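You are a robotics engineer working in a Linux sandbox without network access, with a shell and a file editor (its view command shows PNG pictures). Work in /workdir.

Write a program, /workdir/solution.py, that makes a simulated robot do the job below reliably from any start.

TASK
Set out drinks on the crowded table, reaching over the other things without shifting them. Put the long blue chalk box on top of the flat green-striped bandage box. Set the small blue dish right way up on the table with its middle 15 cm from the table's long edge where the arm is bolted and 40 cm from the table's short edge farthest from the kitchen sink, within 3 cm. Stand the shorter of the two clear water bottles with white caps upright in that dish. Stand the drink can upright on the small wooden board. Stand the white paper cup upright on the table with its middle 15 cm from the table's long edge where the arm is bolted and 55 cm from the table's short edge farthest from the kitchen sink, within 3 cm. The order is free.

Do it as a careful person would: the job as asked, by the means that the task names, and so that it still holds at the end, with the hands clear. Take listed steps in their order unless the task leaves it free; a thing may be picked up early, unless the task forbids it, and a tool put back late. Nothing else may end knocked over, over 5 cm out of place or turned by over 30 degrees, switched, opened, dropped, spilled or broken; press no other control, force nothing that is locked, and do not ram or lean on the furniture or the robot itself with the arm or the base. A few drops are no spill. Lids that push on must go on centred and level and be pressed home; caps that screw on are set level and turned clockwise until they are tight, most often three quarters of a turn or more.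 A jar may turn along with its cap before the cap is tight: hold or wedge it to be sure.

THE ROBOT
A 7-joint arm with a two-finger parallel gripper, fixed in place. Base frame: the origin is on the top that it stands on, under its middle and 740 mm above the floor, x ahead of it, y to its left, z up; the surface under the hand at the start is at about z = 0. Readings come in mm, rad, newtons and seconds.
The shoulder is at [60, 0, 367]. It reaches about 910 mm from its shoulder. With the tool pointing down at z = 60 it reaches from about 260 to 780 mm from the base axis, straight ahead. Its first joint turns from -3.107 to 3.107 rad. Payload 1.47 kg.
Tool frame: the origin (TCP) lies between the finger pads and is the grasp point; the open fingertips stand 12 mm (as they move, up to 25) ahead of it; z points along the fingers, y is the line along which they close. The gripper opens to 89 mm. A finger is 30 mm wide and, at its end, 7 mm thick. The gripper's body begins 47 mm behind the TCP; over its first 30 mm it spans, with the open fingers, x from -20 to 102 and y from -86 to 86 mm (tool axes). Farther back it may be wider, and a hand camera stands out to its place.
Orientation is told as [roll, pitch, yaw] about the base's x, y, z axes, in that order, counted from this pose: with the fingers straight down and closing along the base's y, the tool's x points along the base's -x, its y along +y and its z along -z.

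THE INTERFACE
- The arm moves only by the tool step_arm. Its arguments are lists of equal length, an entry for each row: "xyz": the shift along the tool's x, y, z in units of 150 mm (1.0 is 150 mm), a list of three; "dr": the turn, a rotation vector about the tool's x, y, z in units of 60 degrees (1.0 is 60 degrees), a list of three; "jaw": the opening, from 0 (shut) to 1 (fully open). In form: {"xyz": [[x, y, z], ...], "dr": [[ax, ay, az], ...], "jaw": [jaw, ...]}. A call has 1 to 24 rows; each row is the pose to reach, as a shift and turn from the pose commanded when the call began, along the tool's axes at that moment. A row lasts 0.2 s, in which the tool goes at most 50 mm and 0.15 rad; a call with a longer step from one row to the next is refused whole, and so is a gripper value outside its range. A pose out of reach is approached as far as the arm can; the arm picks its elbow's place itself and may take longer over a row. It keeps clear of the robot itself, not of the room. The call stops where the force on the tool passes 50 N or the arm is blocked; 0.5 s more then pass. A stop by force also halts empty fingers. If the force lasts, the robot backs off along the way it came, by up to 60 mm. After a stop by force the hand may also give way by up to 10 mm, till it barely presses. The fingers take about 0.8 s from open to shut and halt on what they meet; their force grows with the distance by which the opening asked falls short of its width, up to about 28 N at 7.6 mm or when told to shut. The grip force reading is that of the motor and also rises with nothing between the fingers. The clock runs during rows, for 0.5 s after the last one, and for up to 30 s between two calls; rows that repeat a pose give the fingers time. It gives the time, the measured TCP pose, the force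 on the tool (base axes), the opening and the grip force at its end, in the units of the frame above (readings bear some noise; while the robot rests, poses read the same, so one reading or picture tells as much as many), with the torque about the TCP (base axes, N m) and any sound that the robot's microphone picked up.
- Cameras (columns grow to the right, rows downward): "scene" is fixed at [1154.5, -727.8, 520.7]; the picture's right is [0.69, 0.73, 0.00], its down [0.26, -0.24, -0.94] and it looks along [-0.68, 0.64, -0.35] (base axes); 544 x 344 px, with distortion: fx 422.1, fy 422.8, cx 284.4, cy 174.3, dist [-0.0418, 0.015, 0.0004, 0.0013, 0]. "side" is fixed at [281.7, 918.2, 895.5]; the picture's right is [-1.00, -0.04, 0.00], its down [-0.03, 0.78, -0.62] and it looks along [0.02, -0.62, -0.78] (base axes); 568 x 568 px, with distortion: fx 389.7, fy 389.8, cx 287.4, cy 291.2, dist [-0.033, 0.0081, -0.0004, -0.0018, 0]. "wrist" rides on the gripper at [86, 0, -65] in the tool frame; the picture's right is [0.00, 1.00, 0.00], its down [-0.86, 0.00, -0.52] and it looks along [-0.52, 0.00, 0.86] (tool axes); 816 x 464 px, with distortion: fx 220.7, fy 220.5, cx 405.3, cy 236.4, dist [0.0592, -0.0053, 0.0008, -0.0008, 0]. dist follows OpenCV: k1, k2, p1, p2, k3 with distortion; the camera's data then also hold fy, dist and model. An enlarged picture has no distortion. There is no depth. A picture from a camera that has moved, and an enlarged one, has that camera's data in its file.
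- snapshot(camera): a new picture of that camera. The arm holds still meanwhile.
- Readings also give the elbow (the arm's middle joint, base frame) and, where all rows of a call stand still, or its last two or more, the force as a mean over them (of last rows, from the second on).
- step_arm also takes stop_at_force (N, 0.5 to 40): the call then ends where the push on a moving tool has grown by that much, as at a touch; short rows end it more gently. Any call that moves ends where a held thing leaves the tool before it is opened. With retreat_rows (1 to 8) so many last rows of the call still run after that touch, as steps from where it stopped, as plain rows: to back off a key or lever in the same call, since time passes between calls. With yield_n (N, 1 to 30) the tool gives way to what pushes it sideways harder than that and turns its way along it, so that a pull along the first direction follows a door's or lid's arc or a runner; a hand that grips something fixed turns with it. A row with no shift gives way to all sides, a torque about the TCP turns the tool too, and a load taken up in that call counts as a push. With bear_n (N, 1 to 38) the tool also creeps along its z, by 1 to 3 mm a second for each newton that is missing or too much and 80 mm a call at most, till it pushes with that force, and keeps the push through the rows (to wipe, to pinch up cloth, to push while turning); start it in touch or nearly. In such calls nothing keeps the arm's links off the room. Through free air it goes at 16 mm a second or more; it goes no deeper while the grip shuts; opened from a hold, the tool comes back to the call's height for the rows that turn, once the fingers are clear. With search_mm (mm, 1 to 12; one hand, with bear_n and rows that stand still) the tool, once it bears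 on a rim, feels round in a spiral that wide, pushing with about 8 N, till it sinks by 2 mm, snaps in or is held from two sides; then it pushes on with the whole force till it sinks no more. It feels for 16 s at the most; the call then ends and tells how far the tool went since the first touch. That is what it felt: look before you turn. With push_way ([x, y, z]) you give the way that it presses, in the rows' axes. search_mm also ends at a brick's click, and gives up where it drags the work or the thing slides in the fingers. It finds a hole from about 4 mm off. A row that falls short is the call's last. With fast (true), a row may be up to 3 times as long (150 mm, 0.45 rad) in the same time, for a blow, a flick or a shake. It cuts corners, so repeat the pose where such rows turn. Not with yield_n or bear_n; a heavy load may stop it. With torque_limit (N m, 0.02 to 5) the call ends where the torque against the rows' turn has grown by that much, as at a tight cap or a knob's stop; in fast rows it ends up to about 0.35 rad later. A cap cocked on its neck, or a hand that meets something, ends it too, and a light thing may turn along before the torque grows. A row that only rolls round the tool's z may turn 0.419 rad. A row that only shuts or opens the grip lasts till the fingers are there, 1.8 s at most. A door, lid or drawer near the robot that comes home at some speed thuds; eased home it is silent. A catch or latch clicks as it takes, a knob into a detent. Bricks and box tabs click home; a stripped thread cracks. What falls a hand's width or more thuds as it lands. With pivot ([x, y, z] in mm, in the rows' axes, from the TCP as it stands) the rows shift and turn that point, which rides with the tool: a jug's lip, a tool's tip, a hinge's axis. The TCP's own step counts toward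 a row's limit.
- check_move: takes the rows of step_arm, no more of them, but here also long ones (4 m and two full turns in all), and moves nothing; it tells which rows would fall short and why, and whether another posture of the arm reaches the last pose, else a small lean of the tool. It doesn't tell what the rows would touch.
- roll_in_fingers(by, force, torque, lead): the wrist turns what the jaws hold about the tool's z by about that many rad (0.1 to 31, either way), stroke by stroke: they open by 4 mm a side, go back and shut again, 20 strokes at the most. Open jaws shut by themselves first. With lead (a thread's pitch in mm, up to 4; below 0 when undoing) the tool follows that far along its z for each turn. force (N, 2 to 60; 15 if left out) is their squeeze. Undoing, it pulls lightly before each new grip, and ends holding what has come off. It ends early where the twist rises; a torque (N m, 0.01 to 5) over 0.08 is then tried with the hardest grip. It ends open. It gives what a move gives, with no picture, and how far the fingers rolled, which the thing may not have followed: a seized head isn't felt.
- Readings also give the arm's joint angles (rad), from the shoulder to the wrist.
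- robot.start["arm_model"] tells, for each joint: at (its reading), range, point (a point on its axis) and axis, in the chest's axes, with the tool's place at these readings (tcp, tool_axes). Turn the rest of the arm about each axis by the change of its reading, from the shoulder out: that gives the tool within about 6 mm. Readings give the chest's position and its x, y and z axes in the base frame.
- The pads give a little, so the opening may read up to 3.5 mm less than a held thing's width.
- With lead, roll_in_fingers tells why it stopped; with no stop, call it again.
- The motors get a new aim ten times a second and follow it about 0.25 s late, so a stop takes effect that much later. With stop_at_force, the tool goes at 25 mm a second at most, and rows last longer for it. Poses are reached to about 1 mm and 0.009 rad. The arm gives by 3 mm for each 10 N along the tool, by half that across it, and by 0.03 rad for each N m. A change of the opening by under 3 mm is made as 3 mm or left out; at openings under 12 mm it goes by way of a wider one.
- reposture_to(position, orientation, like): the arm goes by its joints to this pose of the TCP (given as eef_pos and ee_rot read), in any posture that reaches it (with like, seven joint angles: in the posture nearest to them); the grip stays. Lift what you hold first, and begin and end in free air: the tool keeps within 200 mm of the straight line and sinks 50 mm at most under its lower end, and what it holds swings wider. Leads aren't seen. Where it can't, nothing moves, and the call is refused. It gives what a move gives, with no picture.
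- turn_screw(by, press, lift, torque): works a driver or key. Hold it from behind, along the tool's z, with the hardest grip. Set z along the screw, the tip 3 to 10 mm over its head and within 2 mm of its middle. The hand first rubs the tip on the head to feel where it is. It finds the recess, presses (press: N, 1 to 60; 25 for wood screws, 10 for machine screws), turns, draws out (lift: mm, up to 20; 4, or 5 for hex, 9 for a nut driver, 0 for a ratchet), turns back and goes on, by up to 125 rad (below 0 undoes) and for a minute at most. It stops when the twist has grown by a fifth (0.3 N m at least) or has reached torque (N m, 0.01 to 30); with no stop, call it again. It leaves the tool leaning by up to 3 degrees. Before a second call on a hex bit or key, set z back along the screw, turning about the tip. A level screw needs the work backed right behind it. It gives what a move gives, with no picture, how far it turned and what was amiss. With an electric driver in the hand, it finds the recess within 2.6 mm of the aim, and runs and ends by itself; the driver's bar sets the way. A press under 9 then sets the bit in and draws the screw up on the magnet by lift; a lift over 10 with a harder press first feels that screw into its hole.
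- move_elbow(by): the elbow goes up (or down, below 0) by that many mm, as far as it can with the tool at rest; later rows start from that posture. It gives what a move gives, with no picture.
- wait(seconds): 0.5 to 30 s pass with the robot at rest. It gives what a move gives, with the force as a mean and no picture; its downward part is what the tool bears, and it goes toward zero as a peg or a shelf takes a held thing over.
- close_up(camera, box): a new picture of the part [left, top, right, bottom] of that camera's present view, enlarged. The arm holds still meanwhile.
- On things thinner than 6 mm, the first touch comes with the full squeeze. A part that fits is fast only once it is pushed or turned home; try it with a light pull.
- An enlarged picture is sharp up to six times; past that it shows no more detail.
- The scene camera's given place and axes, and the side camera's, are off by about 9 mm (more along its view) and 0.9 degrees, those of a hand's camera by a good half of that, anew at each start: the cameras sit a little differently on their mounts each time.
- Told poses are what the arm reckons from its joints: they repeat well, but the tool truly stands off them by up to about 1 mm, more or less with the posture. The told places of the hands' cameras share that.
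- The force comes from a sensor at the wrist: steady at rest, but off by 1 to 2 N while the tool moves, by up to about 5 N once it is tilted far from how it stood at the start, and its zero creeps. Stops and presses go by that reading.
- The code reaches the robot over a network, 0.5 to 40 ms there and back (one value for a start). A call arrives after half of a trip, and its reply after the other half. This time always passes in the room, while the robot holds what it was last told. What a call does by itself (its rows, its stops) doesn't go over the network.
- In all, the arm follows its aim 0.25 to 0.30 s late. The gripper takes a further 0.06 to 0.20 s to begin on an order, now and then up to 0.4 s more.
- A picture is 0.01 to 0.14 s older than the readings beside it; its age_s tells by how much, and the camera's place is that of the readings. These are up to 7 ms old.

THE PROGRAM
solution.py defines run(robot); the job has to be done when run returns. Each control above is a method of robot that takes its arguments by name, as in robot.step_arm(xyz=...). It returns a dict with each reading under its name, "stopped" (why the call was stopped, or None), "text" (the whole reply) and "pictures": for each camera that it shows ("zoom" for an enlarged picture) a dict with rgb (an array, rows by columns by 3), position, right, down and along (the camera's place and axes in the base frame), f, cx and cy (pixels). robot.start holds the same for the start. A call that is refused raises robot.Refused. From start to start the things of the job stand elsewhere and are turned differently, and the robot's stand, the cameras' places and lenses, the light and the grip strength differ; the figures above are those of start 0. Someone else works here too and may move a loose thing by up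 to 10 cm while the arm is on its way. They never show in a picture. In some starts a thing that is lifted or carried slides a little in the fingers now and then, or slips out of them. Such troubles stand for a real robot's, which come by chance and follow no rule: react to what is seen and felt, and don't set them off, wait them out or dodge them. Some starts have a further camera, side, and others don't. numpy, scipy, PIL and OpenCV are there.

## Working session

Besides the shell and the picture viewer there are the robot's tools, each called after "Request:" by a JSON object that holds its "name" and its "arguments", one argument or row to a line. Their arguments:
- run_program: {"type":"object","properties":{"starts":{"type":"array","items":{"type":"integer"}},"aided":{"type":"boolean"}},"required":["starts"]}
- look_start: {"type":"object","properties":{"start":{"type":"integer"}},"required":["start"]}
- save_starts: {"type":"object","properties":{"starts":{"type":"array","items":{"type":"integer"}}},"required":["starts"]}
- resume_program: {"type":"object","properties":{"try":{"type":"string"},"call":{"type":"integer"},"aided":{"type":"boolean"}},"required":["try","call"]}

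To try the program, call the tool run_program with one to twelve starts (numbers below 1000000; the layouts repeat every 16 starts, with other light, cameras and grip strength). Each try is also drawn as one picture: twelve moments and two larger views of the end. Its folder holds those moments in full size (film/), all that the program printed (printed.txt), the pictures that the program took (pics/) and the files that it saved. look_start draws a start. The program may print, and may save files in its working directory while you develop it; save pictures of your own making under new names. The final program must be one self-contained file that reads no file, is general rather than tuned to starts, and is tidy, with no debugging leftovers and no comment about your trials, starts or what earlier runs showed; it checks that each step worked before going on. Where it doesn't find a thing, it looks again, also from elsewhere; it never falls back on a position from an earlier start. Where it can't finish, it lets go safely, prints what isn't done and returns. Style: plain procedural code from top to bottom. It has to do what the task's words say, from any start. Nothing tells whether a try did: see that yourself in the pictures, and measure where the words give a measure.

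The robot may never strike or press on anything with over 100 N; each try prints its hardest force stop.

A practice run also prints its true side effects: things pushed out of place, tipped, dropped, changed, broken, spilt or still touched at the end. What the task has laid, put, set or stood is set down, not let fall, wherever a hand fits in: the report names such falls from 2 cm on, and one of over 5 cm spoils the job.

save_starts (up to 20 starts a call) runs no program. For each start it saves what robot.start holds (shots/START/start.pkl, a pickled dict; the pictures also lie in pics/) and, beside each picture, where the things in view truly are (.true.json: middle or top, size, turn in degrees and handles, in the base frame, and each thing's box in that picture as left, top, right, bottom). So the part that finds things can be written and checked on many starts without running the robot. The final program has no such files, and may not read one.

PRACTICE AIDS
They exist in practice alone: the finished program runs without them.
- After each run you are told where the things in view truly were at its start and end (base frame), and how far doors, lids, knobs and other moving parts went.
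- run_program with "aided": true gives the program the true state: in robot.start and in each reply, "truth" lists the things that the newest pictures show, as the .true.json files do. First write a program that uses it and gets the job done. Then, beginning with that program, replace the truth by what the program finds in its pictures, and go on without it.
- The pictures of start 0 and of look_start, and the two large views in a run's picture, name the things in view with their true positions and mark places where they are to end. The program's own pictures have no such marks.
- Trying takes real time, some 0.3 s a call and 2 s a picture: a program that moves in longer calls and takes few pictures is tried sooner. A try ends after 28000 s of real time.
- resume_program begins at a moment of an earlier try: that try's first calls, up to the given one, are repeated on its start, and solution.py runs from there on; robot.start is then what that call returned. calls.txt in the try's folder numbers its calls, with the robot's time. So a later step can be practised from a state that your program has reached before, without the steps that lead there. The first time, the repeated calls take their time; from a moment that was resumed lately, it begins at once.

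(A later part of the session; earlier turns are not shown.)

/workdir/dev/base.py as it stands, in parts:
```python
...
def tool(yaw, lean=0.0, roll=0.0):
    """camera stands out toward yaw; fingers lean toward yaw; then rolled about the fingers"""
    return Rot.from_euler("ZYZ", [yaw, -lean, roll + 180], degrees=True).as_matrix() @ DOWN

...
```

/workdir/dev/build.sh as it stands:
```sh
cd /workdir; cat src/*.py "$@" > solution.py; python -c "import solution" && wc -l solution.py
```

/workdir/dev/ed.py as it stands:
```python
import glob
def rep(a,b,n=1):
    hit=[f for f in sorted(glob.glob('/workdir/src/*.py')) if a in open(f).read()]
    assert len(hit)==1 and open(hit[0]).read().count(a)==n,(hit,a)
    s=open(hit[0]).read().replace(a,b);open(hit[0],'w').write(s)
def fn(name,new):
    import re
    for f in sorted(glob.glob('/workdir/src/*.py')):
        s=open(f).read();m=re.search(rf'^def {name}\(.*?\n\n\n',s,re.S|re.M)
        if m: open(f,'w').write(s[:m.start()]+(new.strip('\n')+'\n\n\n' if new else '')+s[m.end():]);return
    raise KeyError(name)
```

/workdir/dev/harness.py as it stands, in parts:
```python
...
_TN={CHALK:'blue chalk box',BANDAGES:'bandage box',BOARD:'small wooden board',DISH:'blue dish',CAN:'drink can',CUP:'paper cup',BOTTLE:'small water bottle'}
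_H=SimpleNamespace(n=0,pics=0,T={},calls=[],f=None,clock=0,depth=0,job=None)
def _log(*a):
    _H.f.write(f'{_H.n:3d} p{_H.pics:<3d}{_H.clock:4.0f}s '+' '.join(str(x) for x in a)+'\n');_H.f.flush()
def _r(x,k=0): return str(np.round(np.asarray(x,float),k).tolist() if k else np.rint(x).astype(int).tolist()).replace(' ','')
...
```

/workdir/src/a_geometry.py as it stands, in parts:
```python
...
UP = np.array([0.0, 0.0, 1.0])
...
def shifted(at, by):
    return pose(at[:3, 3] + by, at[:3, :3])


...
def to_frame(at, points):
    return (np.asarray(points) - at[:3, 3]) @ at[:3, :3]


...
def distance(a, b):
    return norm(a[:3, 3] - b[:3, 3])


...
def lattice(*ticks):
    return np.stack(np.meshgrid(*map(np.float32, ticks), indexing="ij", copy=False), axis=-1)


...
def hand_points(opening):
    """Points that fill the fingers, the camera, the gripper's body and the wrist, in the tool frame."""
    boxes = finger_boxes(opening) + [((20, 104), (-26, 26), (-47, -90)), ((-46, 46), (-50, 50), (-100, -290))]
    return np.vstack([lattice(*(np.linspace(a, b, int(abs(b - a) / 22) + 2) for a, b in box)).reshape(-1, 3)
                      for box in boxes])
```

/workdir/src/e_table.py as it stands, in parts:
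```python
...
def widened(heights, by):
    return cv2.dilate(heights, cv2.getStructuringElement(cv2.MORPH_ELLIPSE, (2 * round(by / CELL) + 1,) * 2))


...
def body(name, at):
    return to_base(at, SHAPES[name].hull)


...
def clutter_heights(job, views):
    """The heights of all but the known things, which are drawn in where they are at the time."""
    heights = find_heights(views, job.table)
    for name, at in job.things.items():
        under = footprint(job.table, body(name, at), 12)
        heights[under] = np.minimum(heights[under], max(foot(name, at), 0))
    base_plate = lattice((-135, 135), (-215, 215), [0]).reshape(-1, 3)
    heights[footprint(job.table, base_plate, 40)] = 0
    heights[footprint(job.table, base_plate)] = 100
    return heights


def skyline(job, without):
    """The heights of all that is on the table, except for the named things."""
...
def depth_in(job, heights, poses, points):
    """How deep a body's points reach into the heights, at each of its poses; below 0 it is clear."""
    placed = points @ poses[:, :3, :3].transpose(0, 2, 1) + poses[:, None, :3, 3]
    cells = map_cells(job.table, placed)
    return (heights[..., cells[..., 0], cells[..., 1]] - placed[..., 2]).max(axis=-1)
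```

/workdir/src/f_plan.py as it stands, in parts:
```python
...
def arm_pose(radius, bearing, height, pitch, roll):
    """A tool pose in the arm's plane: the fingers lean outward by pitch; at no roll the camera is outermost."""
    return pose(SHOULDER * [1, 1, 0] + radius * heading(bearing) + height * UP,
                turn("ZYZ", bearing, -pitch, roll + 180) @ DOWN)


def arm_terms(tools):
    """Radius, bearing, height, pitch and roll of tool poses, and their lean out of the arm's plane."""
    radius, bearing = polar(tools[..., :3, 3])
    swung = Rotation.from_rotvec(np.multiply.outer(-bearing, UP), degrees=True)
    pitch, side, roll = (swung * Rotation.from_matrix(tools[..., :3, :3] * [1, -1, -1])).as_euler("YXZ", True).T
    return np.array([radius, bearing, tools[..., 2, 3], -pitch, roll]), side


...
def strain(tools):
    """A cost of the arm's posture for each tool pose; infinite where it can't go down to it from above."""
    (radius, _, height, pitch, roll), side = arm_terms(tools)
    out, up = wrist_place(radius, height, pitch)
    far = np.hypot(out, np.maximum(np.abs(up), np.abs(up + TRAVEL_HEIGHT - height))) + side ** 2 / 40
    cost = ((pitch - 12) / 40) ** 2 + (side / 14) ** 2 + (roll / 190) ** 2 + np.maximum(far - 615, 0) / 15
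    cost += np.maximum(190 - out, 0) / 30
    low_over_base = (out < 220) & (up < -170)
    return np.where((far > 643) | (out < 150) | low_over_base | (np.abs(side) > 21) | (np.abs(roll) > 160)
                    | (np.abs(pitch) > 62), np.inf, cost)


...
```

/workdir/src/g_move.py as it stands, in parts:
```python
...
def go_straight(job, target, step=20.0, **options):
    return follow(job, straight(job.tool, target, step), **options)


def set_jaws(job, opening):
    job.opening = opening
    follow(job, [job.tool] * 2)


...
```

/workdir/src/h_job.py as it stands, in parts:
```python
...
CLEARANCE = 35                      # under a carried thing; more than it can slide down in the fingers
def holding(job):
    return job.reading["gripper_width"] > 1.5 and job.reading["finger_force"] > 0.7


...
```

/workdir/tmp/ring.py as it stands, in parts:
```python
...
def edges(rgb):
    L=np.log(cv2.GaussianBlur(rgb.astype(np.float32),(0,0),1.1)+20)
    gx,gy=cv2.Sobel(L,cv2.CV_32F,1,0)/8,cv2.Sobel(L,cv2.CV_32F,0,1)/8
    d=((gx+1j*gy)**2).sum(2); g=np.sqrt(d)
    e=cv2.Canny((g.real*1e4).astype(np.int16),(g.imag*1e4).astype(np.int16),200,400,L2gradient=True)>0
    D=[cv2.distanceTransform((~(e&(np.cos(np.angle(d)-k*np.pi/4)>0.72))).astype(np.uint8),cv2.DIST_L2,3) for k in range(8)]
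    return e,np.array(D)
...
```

View /workdir/tmp/a.png

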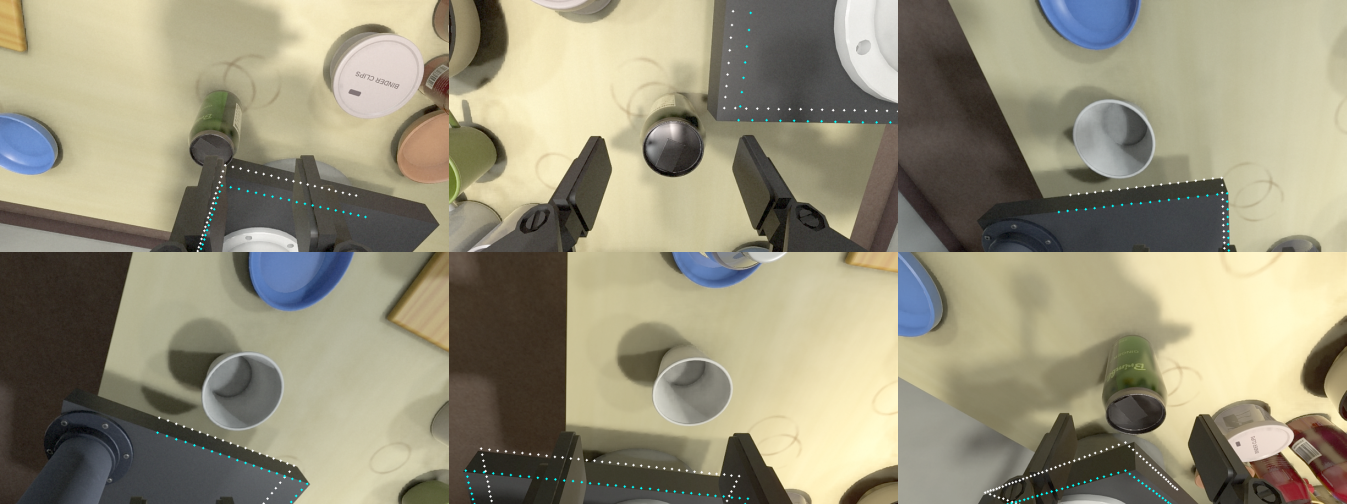

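```bash
cd /workdir && python - <<'E'
exec(open('dev/ed.py').read())
rep("lattice((-135, 135), (-215, 215), [0])","lattice((-138, 138), (-123, 215), [0])")
rep("(out < 150)","(out < 172)");rep("np.maximum(190 - out, 0) / 30","np.maximum(200 - out, 0) / 30")
fn('carry','''
def lowest_route(job, name, hold, tool):
    """Waypoints to a tool pose, bent so that the held thing passes low and well inside the table's edges."""
    start, end = arm_terms(job.tool)[0], arm_terms(tool)[0]
    legs = int(max(distance(job.tool, tool) / 110, abs(end[4] - start[4]) / 50, abs(end[3] - start[3]) / 25)) + 1
    heights = widened(skyline(job, [name]), 16)
    heights[heights > 25] = np.maximum(heights[heights > 25], 60)
    points, routes = np.vstack([body(name, inv(hold.tool)), hand_points(hold.width)]), []
    for bend in range(-24, 25, 4):
        route = np.linspace(start, end, 8 * legs + 1)
        route[:, 1] += bend * np.sin(np.linspace(0, np.pi, len(route))) * (legs > 2)
        tools = np.array([arm_pose(*terms) for terms in route])
        need = route[:, 2] + depth_in(job, heights, tools, points) + CLEARANCE
        need[0], need[-1] = max(need[0], start[2]), max(need[-1], end[2])
        need = np.minimum(np.maximum.accumulate(need), np.maximum.accumulate(need[::-1])[::-1])
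        route[:, 2] = ndimage.maximum_filter1d(need, 17)
        near_edge = np.maximum(to_frame(job.table, tools[1:, :3, 3])[:, :2].max(axis=1) + 150, 0)
        steps = norm(np.diff(tools[:, :2, 3], axis=0), axis=1)
        routes.append((steps @ (route[1:, 2] - end[2] + 60 + near_edge), route[::8]))
    return min(routes, key=lambda entry: entry[0])[1]


def carry(job, name, hold, target):
    """Lift a held thing and take it to above a target pose; tell whether it got there."""
    route = lowest_route(job, name, hold, shifted(target @ hold.tool, CLEARANCE * UP))
    lifted = go_straight(job, shifted(job.tool, (route[0, 2] - job.tool[2, 3]) * UP), 6) and holding(job)
    return lifted and all(swing(job, terms) and holding(job) for terms in route[1:])
''')
E
cat > dev/drops.py <<'E'


# fault injection: each thing is let fall once, somewhere on its way
_dropped=set();_carry=carry;_swing=swing;_D=SimpleNamespace(left=None,rng=None)
def carry(job,name,hold,target):
    _D.rng=_D.rng or np.random.default_rng(int(abs(job.robot.start['eef_pos'][0])*10))
    if name not in _dropped:
        n=len(lowest_route(job,name,hold,shifted(target@hold.tool,CLEARANCE*UP)))-1
        _dropped.add(name);_D.left=_D.rng.uniform(0,n);_D.hold=hold;_D.name=name
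    return _carry(job,name,hold,target)
def swing(job,terms):
    if _D.left is None: return _swing(job,terms)
    if _D.left>1:
        _D.left-=1;return _swing(job,terms)
    a=arm_terms(job.tool)[0];t=a+_D.left*(terms-a);_D.left=None
    t[3]+=(-1 if t[3]>10 else 1)*_D.rng.uniform(5,28)
    _swing(job,t);set_jaws(job,_D.hold.opening);go_straight(job,shifted(job.tool,20*UP));set_jaws(job,0)
    t=_H.T[_TN[_D.name]];_log('INJECTED drop',_D.name,_r(job.tool[:3,3]),t['centre'],t['tilt']);return False
E
sh dev/build.sh dev/harness.py dev/drops.py
```

```text
1267 solution.py
```

Request:
{"name": "run_program", "arguments": {
  "starts": [202,203,208,215,217],
  "aided": true
}}

```text
start 202: the program ran to its end; ended at 743 s after 588 calls; force stops 0; side effects: none; picture: runs/016_start202/film.png
truly, at the start (base frame, mm): blue chalk box middle [469.0, -226.0, 43.0], turned -2.0 degrees; bandage box middle [718.0, -216.0, 31.0], turned -12.0 degrees; blue dish middle [558.0, -218.0, 24.0], turned 0.0 degrees; small water bottle middle [776.0, -312.0, 63.0], turned -50.0 degrees; drink can middle [159.0, -160.0, 53.0], turned 68.0 degrees; small wooden board middle [498.0, -222.0, 6.0], turned 0.0 degrees; paper cup middle [443.0, -626.0, 80.0], turned -27.0 degrees; red wooden block middle [629.0, -232.0, 21.0], turned 0.0 degrees; low grey mug middle [360.0, -351.0, 32.0], turned 25.0 degrees; large glasses case lid middle [597.0, -368.0, 45.0], turned to -0.0 degrees (shut 0.0, open 108.0)
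truly, at the end (base frame, mm): blue chalk box middle [716.0, -218.0, 54.0], turned -12.0 degrees; bandage box middle [718.0, -216.0, 31.0], turned -12.0 degrees; blue dish middle [413.0, -36.0, 13.0], turned 137.0 degrees; small water bottle middle [416.0, -32.0, 67.0], turned -33.0 degrees; drink can middle [450.0, -219.0, 64.0], turned -130.0 degrees; small wooden board middle [498.0, -222.0, 6.0], turned 0.0 degrees; paper cup middle [256.0, -31.0, 35.0], turned -133.0 degrees; small water bottle cap middle [416.0, -32.0, 128.0], turned -33.0 degrees; red wooden block middle [630.0, -232.0, 21.0], turned -1.0 degrees; large glasses case lid middle [597.0, -369.0, 45.0], turned to -0.0 degrees (shut 0.0, open 108.0); white memo pad middle [716.0, -226.0, 10.0], turned -8.0 degrees; large glasses case middle [597.0, -368.0, 14.0], turned -62.0 degrees; green cup middle [461.0, -381.0, 29.0], turned 55.0 degrees; water bottle cap middle [764.0, -438.0, 186.0], turned -35.0 degrees; green cup middle [716.0, -387.0, 29.0], turned -117.0 degrees; low grey mug middle [360.0, -352.0, 32.0], turned 25.0 degrees
truly, parts that move: large glasses case lid turns from 0 (shut) to 108 (open) degrees: -0 at the start, -0 to -0 on the way, -0 at the end; flashlight switch slides from 0 (shut) to 7 (open) mm: -0 at the start, -0 to -0 on the way, -0 at the end; red tin lid turns from 0 (shut) to 108 (open) degrees: -0 at the start, -0 to -0 on the way, -0 at the end; thick catalog cover turns from 0 (shut) to 175 (open) degrees: -0 at the start, -0 to -0 on the way, -0 at the end; phone lid turns from 0 (shut) to 155 (open) degrees: -0 at the start, -0 to -0 on the way, -0 at the end
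solution.py:751: UserWarning: Gimbal lock detected. Setting third angle to zero since it is not possible to uniquely determine all angles.
  costs = costs + strain(poses @ hold.tool)
The chalk box is in its place.
The blue dish is in its place.
The drink can is in its place.
The paper cup is in its place.
The short water bottle is in its place.

start 203: the program ran to its end; ended at 932 s after 776 calls; force stops 0; side effects: none; picture: runs/016_start203/film.png
truly, at the start (base frame, mm): blue chalk box middle [526.0, 207.0, 43.0], turned 43.0 degrees; bandage box middle [696.0, 390.0, 31.0], turned 33.0 degrees; blue dish middle [584.0, 276.0, 24.0], turned 45.0 degrees; bare table strip top [156.0, 156.0, 0.0], turned 45.0 degrees; small water bottle middle [805.0, 363.0, 63.0], turned -5.0 degrees; drink can middle [313.0, 57.0, 53.0], turned 39.0 degrees; small wooden board middle [545.0, 230.0, 6.0], turned 45.0 degrees; paper cup middle [791.0, -94.0, 80.0], turned 18.0 degrees; low grey mug middle [538.0, 41.0, 32.0], turned 70.0 degrees; green cup middle [632.0, 91.0, 29.0], turned 100.0 degrees; white mug middle [584.0, -60.0, 42.0], turned -128.0 degrees; green cup middle [477.0, -122.0, 29.0], turned -139.0 degrees; marker cap middle [419.0, -182.0, 72.0], turned -24.0 degrees; red wooden block middle [644.0, 316.0, 21.0], turned 45.0 degrees; toothbrush middle [685.0, -22.0, 69.0], turned 72.0 degrees; large glasses case lid middle [718.0, 197.0, 45.0], turned to -0.0 degrees (shut 0.0, open 108.0)
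truly, at the end (base frame, mm): blue chalk box middle [694.0, 391.0, 59.0], turned 33.0 degrees; bandage box middle [696.0, 390.0, 31.0], turned 33.0 degrees; blue dish middle [440.0, 280.0, 13.0], turned 84.0 degrees; bare table strip top [156.0, 156.0, 0.0], turned 45.0 degrees; small water bottle middle [439.0, 280.0, 67.0], turned 4.0 degrees; drink can middle [544.0, 231.0, 64.0], turned 53.0 degrees; small wooden board middle [545.0, 230.0, 6.0], turned 45.0 degrees; paper cup middle [233.0, 199.0, 35.0], turned 155.0 degrees; small water bottle cap middle [439.0, 280.0, 128.0], turned 4.0 degrees; red wooden block middle [644.0, 316.0, 21.0], turned 45.0 degrees; large glasses case lid middle [718.0, 197.0, 45.0], turned to -0.0 degrees (shut 0.0, open 108.0); white memo pad middle [702.0, 382.0, 10.0], turned 37.0 degrees; large glasses case middle [718.0, 197.0, 14.0], turned -17.0 degrees; green cup middle [632.0, 91.0, 29.0], turned 100.0 degrees; water bottle cap middle [885.0, 266.0, 186.0], turned 10.0 degrees; green cup middle [815.0, 268.0, 29.0], turned -72.0 degrees
truly, parts that move: large glasses case lid turns from 0 (shut) to 108 (open) degrees: -0 at the start, -0 to -0 on the way, -0 at the end; flashlight switch slides from 0 (shut) to 7 (open) mm: -0 at the start, -0 to -0 on the way, -0 at the end; red tin lid turns from 0 (shut) to 108 (open) degrees: -0 at the start, -0 to -0 on the way, -0 at the end; thick catalog cover turns from 0 (shut) to 175 (open) degrees: -0 at the start, -0 to -0 on the way, -0 at the end; phone lid turns from 0 (shut) to 155 (open) degrees: -0 at the start, -0 to -0 on the way, -0 at the end
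The chalk box is in its place.
Not done: the blue dish is not in its place.
The drink can is in its place.
The paper cup is in its place.
The short water bottle is in its place.

start 208: the program ran to its end; ended at 705 s after 559 calls; force stops 0; side effects: small water was dropped, not set down; drink can was let fall 3 cm into its place; picture: runs/016_start208/film.png
truly, at the start (base frame, mm): blue chalk box middle [491.0, 172.0, 43.0], turned 43.0 degrees; bandage box middle [661.0, 355.0, 31.0], turned 33.0 degrees; blue dish middle [549.0, 240.0, 24.0], turned 45.0 degrees; bare table strip top [120.0, 120.0, 0.0], turned 45.0 degrees; small water bottle middle [769.0, 328.0, 63.0], turned -5.0 degrees; drink can middle [322.0, 25.0, 53.0], turned 104.0 degrees; small wooden board middle [509.0, 195.0, 6.0], turned 45.0 degrees; paper cup middle [756.0, -130.0, 80.0], turned 18.0 degrees; low grey mug middle [503.0, 6.0, 32.0], turned 70.0 degrees; green cup middle [596.0, 55.0, 29.0], turned 100.0 degrees; white mug middle [549.0, -95.0, 42.0], turned -128.0 degrees; toothbrush middle [649.0, -57.0, 69.0], turned 72.0 degrees; red tin lid middle [640.0, -75.0, 52.0], turned to -0.0 degrees (shut 0.0, open 108.0); large glasses case lid middle [682.0, 162.0, 45.0], turned to -0.0 degrees (shut 0.0, open 108.0); vitamin bottle cap middle [582.0, -155.0, 71.0], turned 150.0 degrees; green cup middle [441.0, -157.0, 29.0], turned -139.0 degrees
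truly, at the end (base frame, mm): blue chalk box middle [660.0, 353.0, 59.0], turned 33.0 degrees; bandage box middle [661.0, 355.0, 31.0], turned 33.0 degrees; blue dish middle [305.0, 265.0, 13.0], turned 89.0 degrees; small water bottle middle [379.0, 243.0, 63.0], turned 19.0 degrees; drink can middle [481.0, 162.0, 64.0], turned 120.0 degrees; small wooden board middle [509.0, 195.0, 6.0], turned 45.0 degrees; paper cup middle [215.0, 160.0, 35.0], turned -119.0 degrees; small water bottle cap middle [379.0, 243.0, 124.0], turned 19.0 degrees; red wooden block middle [608.0, 281.0, 21.0], turned 45.0 degrees; large glasses case lid middle [682.0, 162.0, 45.0], turned to -0.0 degrees (shut 0.0, open 108.0); white memo pad middle [666.0, 346.0, 10.0], turned 37.0 degrees; large glasses case middle [682.0, 162.0, 14.0], turned -17.0 degrees; green cup middle [596.0, 55.0, 29.0], turned 100.0 degrees; water bottle cap middle [850.0, 230.0, 186.0], turned 10.0 degrees; green cup middle [779.0, 232.0, 29.0], turned -72.0 degrees; low grey mug middle [503.0, 6.0, 32.0], turned 70.0 degrees
truly, parts that move: red tin lid turns from 0 (shut) to 108 (open) degrees: -0 at the start, -0 to -0 on the way, -0 at the end; large glasses case lid turns from 0 (shut) to 108 (open) degrees: -0 at the start, -0 to -0 on the way, -0 at the end; flashlight switch slides from 0 (shut) to 7 (open) mm: -0 at the start, -0 to -0 on the way, -0 at the end; thick catalog cover turns from 0 (shut) to 175 (open) degrees: -0 at the start, -0 to -0 on the way, -0 at the end; phone lid turns from 0 (shut) to 155 (open) degrees: -0 at the start, -0 to -0 on the way, -0 at the end
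The chalk box is in its place.
The blue dish is in its place.
The drink can is in its place.
The paper cup is in its place.
Not done: the short water bottle is not in its place.

start 215: the program ran to its end; ended at 958 s after 779 calls; force stops 0; side effects: paper cup tipped; paper cup was dropped, not set down; paper cup was let fall 7 cm into its place; picture: runs/016_start215/film.png
truly, at the start (base frame, mm): blue chalk box middle [519.0, -226.0, 43.0], turned -2.0 degrees; bandage box middle [768.0, -216.0, 31.0], turned -12.0 degrees; blue dish middle [608.0, -218.0, 24.0], turned 0.0 degrees; bare table strip top [220.0, 0.0, 0.0], turned 0.0 degrees; small water bottle middle [826.0, -312.0, 63.0], turned -50.0 degrees; drink can middle [273.0, -130.0, 53.0], turned -9.0 degrees; small wooden board middle [548.0, -222.0, 6.0], turned 0.0 degrees; paper cup middle [493.0, -626.0, 80.0], turned -27.0 degrees; marker cap middle [168.0, -425.0, 72.0], turned -69.0 degrees; flashlight switch middle [225.0, -537.0, 60.0], slid to -0.0 (shut 0.0, open 7.0); vitamin bottle cap middle [352.0, -521.0, 71.0], turned 105.0 degrees; green marker middle [134.0, -442.0, 47.0], turned -69.0 degrees; flashlight middle [231.0, -547.0, 47.0], turned 101.0 degrees; green cup middle [251.0, -423.0, 29.0], turned 176.0 degrees; cherry drink bottle cap middle [-21.0, -354.0, 145.0], turned 15.0 degrees; wrist strap middle [244.0, -559.0, 44.0]
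truly, at the end (base frame, mm): blue chalk box middle [768.0, -218.0, 59.0], turned -12.0 degrees; bandage box middle [769.0, -216.0, 31.0], turned -12.0 degrees; blue dish middle [455.0, -26.0, 13.0], turned 16.0 degrees; bare table strip top [220.0, 0.0, 0.0], turned 0.0 degrees; small water bottle middle [456.0, -28.0, 67.0], turned -60.0 degrees; drink can middle [548.0, -224.0, 64.0], turned -43.0 degrees; small wooden board middle [548.0, -222.0, 6.0], turned 0.0 degrees; paper cup middle [364.0, -159.0, 34.0], turned -149.0 degrees; small water bottle cap middle [456.0, -28.0, 128.0], turned -60.0 degrees; red wooden block middle [678.0, -230.0, 21.0], turned -1.0 degrees; large glasses case lid middle [647.0, -368.0, 45.0], turned to -0.0 degrees (shut 0.0, open 108.0); white memo pad middle [766.0, -226.0, 10.0], turned -8.0 degrees; large glasses case middle [647.0, -368.0, 14.0], turned -62.0 degrees; green cup middle [511.0, -382.0, 29.0], turned 55.0 degrees; water bottle cap middle [814.0, -438.0, 186.0], turned -35.0 degrees; green cup middle [766.0, -387.0, 29.0], turned -117.0 degrees
truly, parts that move: flashlight switch slides from 0 (shut) to 7 (open) mm: -0 at the start, -0 to -0 on the way, -0 at the end; red tin lid turns from 0 (shut) to 108 (open) degrees: -0 at the start, -0 to -0 on the way, -0 at the end; thick catalog cover turns from 0 (shut) to 175 (open) degrees: -0 at the start, -0 to -0 on the way, -0 at the end; large glasses case lid turns from 0 (shut) to 108 (open) degrees: -0 at the start, -0 to -0 on the way, -0 at the end; phone lid turns from 0 (shut) to 155 (open) degrees: -0 at the start, -0 to -0 on the way, -0 at the end
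solution.py:751: UserWarning: Gimbal lock detected. Setting third angle to zero since it is not possible to uniquely determine all angles.
  costs = costs + strain(poses @ hold.tool)
The chalk box is in its place.
The blue dish is in its place.
The drink can is in its place.
Not done: the paper cup is not in its place.
The short water bottle is in its place.

start 217: the program ran to its end; ended at 755 s after 604 calls; force stops 0; side effects: none; picture: runs/016_start217/film.png
truly, at the start (base frame, mm): blue chalk box middle [226.0, 469.0, 43.0], turned 88.0 degrees; bandage box middle [216.0, 718.0, 31.0], turned 78.0 degrees; blue dish middle [218.0, 558.0, 24.0], turned 90.0 degrees; bare table strip top [0.0, 170.0, 0.0], turned 90.0 degrees; small water bottle middle [312.0, 776.0, 63.0], turned 40.0 degrees; drink can middle [242.0, 181.0, 53.0], turned 23.0 degrees; small wooden board middle [222.0, 498.0, 6.0], turned 90.0 degrees; paper cup middle [626.0, 443.0, 80.0], turned 63.0 degrees; vitamin bottle cap middle [521.0, 302.0, 71.0], turned -165.0 degrees; flashlight switch middle [537.0, 175.0, 60.0], slid to -0.0 (shut 0.0, open 7.0); flashlight middle [546.0, 181.0, 47.0], turned -169.0 degrees; marker cap middle [425.0, 118.0, 72.0], turned 21.0 degrees; white mug middle [455.0, 321.0, 42.0], turned -83.0 degrees; vitamin bottle middle [521.0, 302.0, 37.0], turned -165.0 degrees; wrist strap middle [559.0, 194.0, 44.0]; green cup middle [423.0, 201.0, 29.0], turned -94.0 degrees
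truly, at the end (base frame, mm): blue chalk box middle [216.0, 716.0, 59.0], turned 78.0 degrees; bandage box middle [216.0, 718.0, 31.0], turned 78.0 degrees; blue dish middle [27.0, 403.0, 13.0], turned 139.0 degrees; small water bottle middle [24.0, 403.0, 67.0], turned -147.0 degrees; drink can middle [223.0, 497.0, 64.0], turned 45.0 degrees; small wooden board middle [222.0, 498.0, 6.0], turned 90.0 degrees; paper cup middle [27.0, 269.0, 35.0], turned 103.0 degrees; red wooden block middle [232.0, 634.0, 21.0], turned 91.0 degrees; small water bottle cap middle [24.0, 403.0, 128.0], turned -147.0 degrees; large glasses case lid middle [368.0, 597.0, 45.0], turned to -0.0 degrees (shut 0.0, open 108.0); white memo pad middle [226.0, 716.0, 10.0], turned 82.0 degrees; large glasses case middle [368.0, 597.0, 14.0], turned 28.0 degrees; green cup middle [382.0, 461.0, 29.0], turned 145.0 degrees; water bottle cap middle [438.0, 764.0, 186.0], turned 55.0 degrees; green cup middle [386.0, 716.0, 29.0], turned -27.0 degrees; low grey mug middle [351.0, 360.0, 32.0], turned 115.0 degrees
truly, parts that move: flashlight switch slides from 0 (shut) to 7 (open) mm: -0 at the start, -0 to -0 on the way, -0 at the end; small glasses case lid turns from 0 (shut) to 108 (open) degrees: -0 at the start, -0 to -0 on the way, -0 at the end; red tin lid turns from 0 (shut) to 108 (open) degrees: -0 at the start, -0 to -0 on the way, -0 at the end; thick catalog cover turns from 0 (shut) to 175 (open) degrees: -0 at the start, -0 to -0 on the way, -0 at the end; large glasses case lid turns from 0 (shut) to 108 (open) degrees: -0 at the start, -0 to -0 on the way, -0 at the end; phone lid turns from 0 (shut) to 155 (open) degrees: -0 at the start, -0 to -0 on the way, -0 at the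 end
The chalk box is in its place.
The blue dish is in its place.
The drink can is in its place.
The paper cup is in its place.
The short water bottle is in its place.
```

```bash
cd /workdir && wc -l src/*.py && cat src/h_job.py
```

```text
  104 src/a_geometry.py
  107 src/b_shapes.py
  104 src/c_match.py
   93 src/d_search.py
  185 src/e_table.py
  189 src/f_plan.py
  213 src/g_move.py
  187 src/h_job.py
 1182 total
# ---------------------------------------------------------------- moving a thing

CLEARANCE = 35                      # under a carried thing; more than it can slide down in the fingers


def holding(job):
    return job.reading["gripper_width"] > 1.5 and job.reading["finger_force"] > 0.7


def take(job, name, hold, tool):
    """Go down over a thing, watching that it stays put, and grip it; tell whether it is held."""
    way = way_out(tool)
    tips = to_base(tool, hand_points(hold.opening))[:, 2].min()
    hover = shifted(tool, (top(name, job.things[name]) + 6 - tips) * way)
    terms = arm_terms(shifted(hover, 35 * way))[0]
    terms[2] = TRAVEL_HEIGHT
    swing(job, terms)
    job.opening = hold.opening
    if go_straight(job, shifted(hover, 35 * way)) and all(
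            go_straight(job, stage, 4, stop_at_force=2.5) and still_there(job, name) for stage in (hover, tool)):
        set_jaws(job, hold.shut)
        if holding(job) and abs(job.reading["gripper_width"] - hold.width) < 12:
            return True
    job.failed_grips.append(tool)
    let_go(job, hold.opening)
    return False


def lowest_route(job, name, hold, tool):
    """Waypoints to a tool pose, bent so that the held thing passes low and well inside the table's edges."""
    start, end = arm_terms(job.tool)[0], arm_terms(tool)[0]
    legs = int(max(distance(job.tool, tool) / 110, abs(end[4] - start[4]) / 50, abs(end[3] - start[3]) / 25)) + 1
    heights = widened(skyline(job, [name]), 16)
    heights[heights > 25] = np.maximum(heights[heights > 25], 60)
    points, routes = np.vstack([body(name, inv(hold.tool)), hand_points(hold.width)]), []
    for bend in range(-24, 25, 4):
        route = np.linspace(start, end, 8 * legs + 1)
        route[:, 1] += bend * np.sin(np.linspace(0, np.pi, len(route))) * (legs > 2)
        tools = np.array([arm_pose(*terms) for terms in route])
        need = route[:, 2] + depth_in(job, heights, tools, points) + CLEARANCE
        need[0], need[-1] = max(need[0], start[2]), max(need[-1], end[2])
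        need = np.minimum(np.maximum.accumulate(need), np.maximum.accumulate(need[::-1])[::-1])
        route[:, 2] = ndimage.maximum_filter1d(need, 17)
        near_edge = np.maximum(to_frame(job.table, tools[1:, :3, 3])[:, :2].max(axis=1) + 150, 0)
        steps = norm(np.diff(tools[:, :2, 3], axis=0), axis=1)
        routes.append((steps @ (route[1:, 2] - end[2] + 60 + near_edge), route[::8]))
    return min(routes, key=lambda entry: entry[0])[1]


def carry(job, name, hold, target):
    """Lift a held thing and take it to above a target pose; tell whether it got there."""
    route = lowest_route(job, name, hold, shifted(target @ hold.tool, CLEARANCE * UP))
    lifted = go_straight(job, shifted(job.tool, (route[0, 2] - job.tool[2, 3]) * UP), 6) and holding(job)
    return lifted and all(swing(job, terms) and holding(job) for terms in route[1:])


def follow_base(job, name, hold):
    """Look from both sides of a held thing for what it is to stand on, which may have been moved."""
    base, views = STANDS_ON[name], []
    place = job.things[base][:3, 3]
    above = job.tool @ inv(hold.tool)
    for sideways in (90, 30):
        if not carry(job, name, hold, shifted(above, sideways * heading(polar(place)[1] + 90))):
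            return
        views.append(hiding(look_at(job, place, 170), [body(name, job.tool @ inv(hold.tool))]))
    job.things.pop(name)
    find(job, base, views, place, 130)


def set_down(job, tool):
    """Lower the hand to about this pose, till what it holds is borne; tell whether it is."""
    go_straight(job, shifted(tool, max(job.tool[2, 3] - tool[2, 3], 10) * UP))
    hanging = job.robot.wait(seconds=0.5)["contact_force"][2]
    for _ in range(6):
        near = shifted(tool, min(8, job.tool[2, 3] - tool[2, 3]) * UP)
        follow(job, straight(job.tool, near, 3) + straight(near, shifted(near, -22 * UP), 1.5), stop_at_force=2)
        job.reading = job.robot.wait(seconds=0.5)
        if not holding(job):
            break
        if abs(job.tool[2, 3] - tool[2, 3]) < 6 or job.reading["contact_force"][2] > hanging + 0.7:
            return True
    return False


def deliver(job, name, hold, targets):
    """Carry a held thing to the best of the poses that targets() gives and set it down; tell whether it got there."""
    base = STANDS_ON.get(name)
    for attempt in range(6):
        costs, poses = with_spins(job, name, hazards(job, [name, base]), targets())
        target = best_target(job, hazards(job, [name]), hold, costs, poses)[1]
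        there = carry(job, name, hold, target)
        if not holding(job):
            return False
        job.things[name] = job.tool @ inv(hold.tool)
        on_base = base in job.things and norm((target - job.things[base])[:2, 3]) < 50
        if there and (attempt > 1 or not on_base or still_there(job, base)):
            return set_down(job, target @ hold.tool)
        if there:
            follow_base(job, name, hold)
    go_straight(job, shifted(job.tool, -foot(name, job.things[name]) * UP), 4, stop_at_force=2)
    return False


def move(job, name, aside=False):
    """Take a thing to its place, or to the bare table if it is in the way or needs a new grip first."""
    choices = [(0, lambda: goals(job, name)), (8, lambda: parking(job, name, False))][aside:]
    if SHAPES[name].is_round and name != DISH and tilt_of(job.things[name]) > 45:
        choices.append((16, lambda: parking(job, name, True)))
    best = np.inf, None, None, None
    for detour, targets in choices:
        if detour < best[0]:
            cost, hold, tool = plan(job, name, targets())
            if cost + detour < best[0]:
                best = cost + detour, hold, tool, targets
    _, hold, tool, targets = best
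    if hold is None or not take(job, name, hold, tool):
        return
    if not deliver(job, name, hold, targets):
        job.upset.add(name)
    job.things[name] = job.tool @ inv(hold.tool)
    let_go(job, hold.opening)


# ---------------------------------------------------------------- the job

def in_place(job, name):
    if name not in job.things or STANDS_ON.get(name, name) not in job.things:
        return False
    at, place = job.things[name], goal_place(job, name)
    off = at[:3, 3] - place
    if name in (CHALK, CAN):
        near = np.all(np.abs(off @ job.things[STANDS_ON[name]][:3, :2]) < ((22, 15) if name == CHALK else (70, 30)))
    else:
        near = norm(off[:2]) < (14 if name == BOTTLE else 22)
    level = np.abs(at[2, 1:3]).max() > np.cos(np.radians(8)) if name == CHALK else tilt_of(at) < 7
    return bool(near and level and abs(foot(name, at) - place[2]) < 10)


def in_the_way(job, name):
    """A thing of the job that lies on this one, or stands where this one is to go."""
    at, goal = job.things[name], goals(job, name)[0][1]
    for other in ORDER:
        if other in job.things and other not in (name, STANDS_ON.get(name)):
            under = footprint(job.table, body(other, job.things[other]))
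            if (under & footprint(job.table, body(name, goal), 8)).any():
                return other
            if (under & footprint(job.table, body(name, at))).sum() > 8 and job.things[other][2, 3] > at[2, 3]:
                return other
    return None


def work_on(job, name):
    """Make one attempt at a thing, and look at what came of it."""
    if name in STANDS_ON and not locate(job, STANDS_ON[name]):
        return
    if not locate(job, name) or in_place(job, name):
        return
    other = in_the_way(job, name)
    if other is None:
        move(job, name)
    elif locate(job, other) and in_the_way(job, name) == other:
        move(job, other, aside=True)
    locate(job, other or name)


def do_job(job):
    attempts = dict.fromkeys(ORDER, 0)
    for _ in range(3):
        for name in ORDER:
            while not in_place(job, name) and attempts[name] < 7:
                work_on(job, name)
                attempts[name] += 1 if name in job.things else 4
        for name in (BOTTLE, DISH, CUP, CAN, BOARD, CHALK, BANDAGES):
            locate(job, name)
        if all(in_place(job, name) or attempts[name] >= 7 for name in ORDER):
            return


def run(robot):
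    job = SimpleNamespace(robot=robot, reading=robot.start, tool=measured_pose(robot.start), opening=89,
                          mount=np.eye(4), things={}, first_poses={}, upset=set(), failed_grips=[])
    if not take_stock(job):
        print("Nothing is done: the table's edges were not found.")
        return
    do_job(job)
    for name in ORDER:
        print(f"The {name} is in its place." if in_place(job, name) else f"Not done: the {name} is not in its place.")
```

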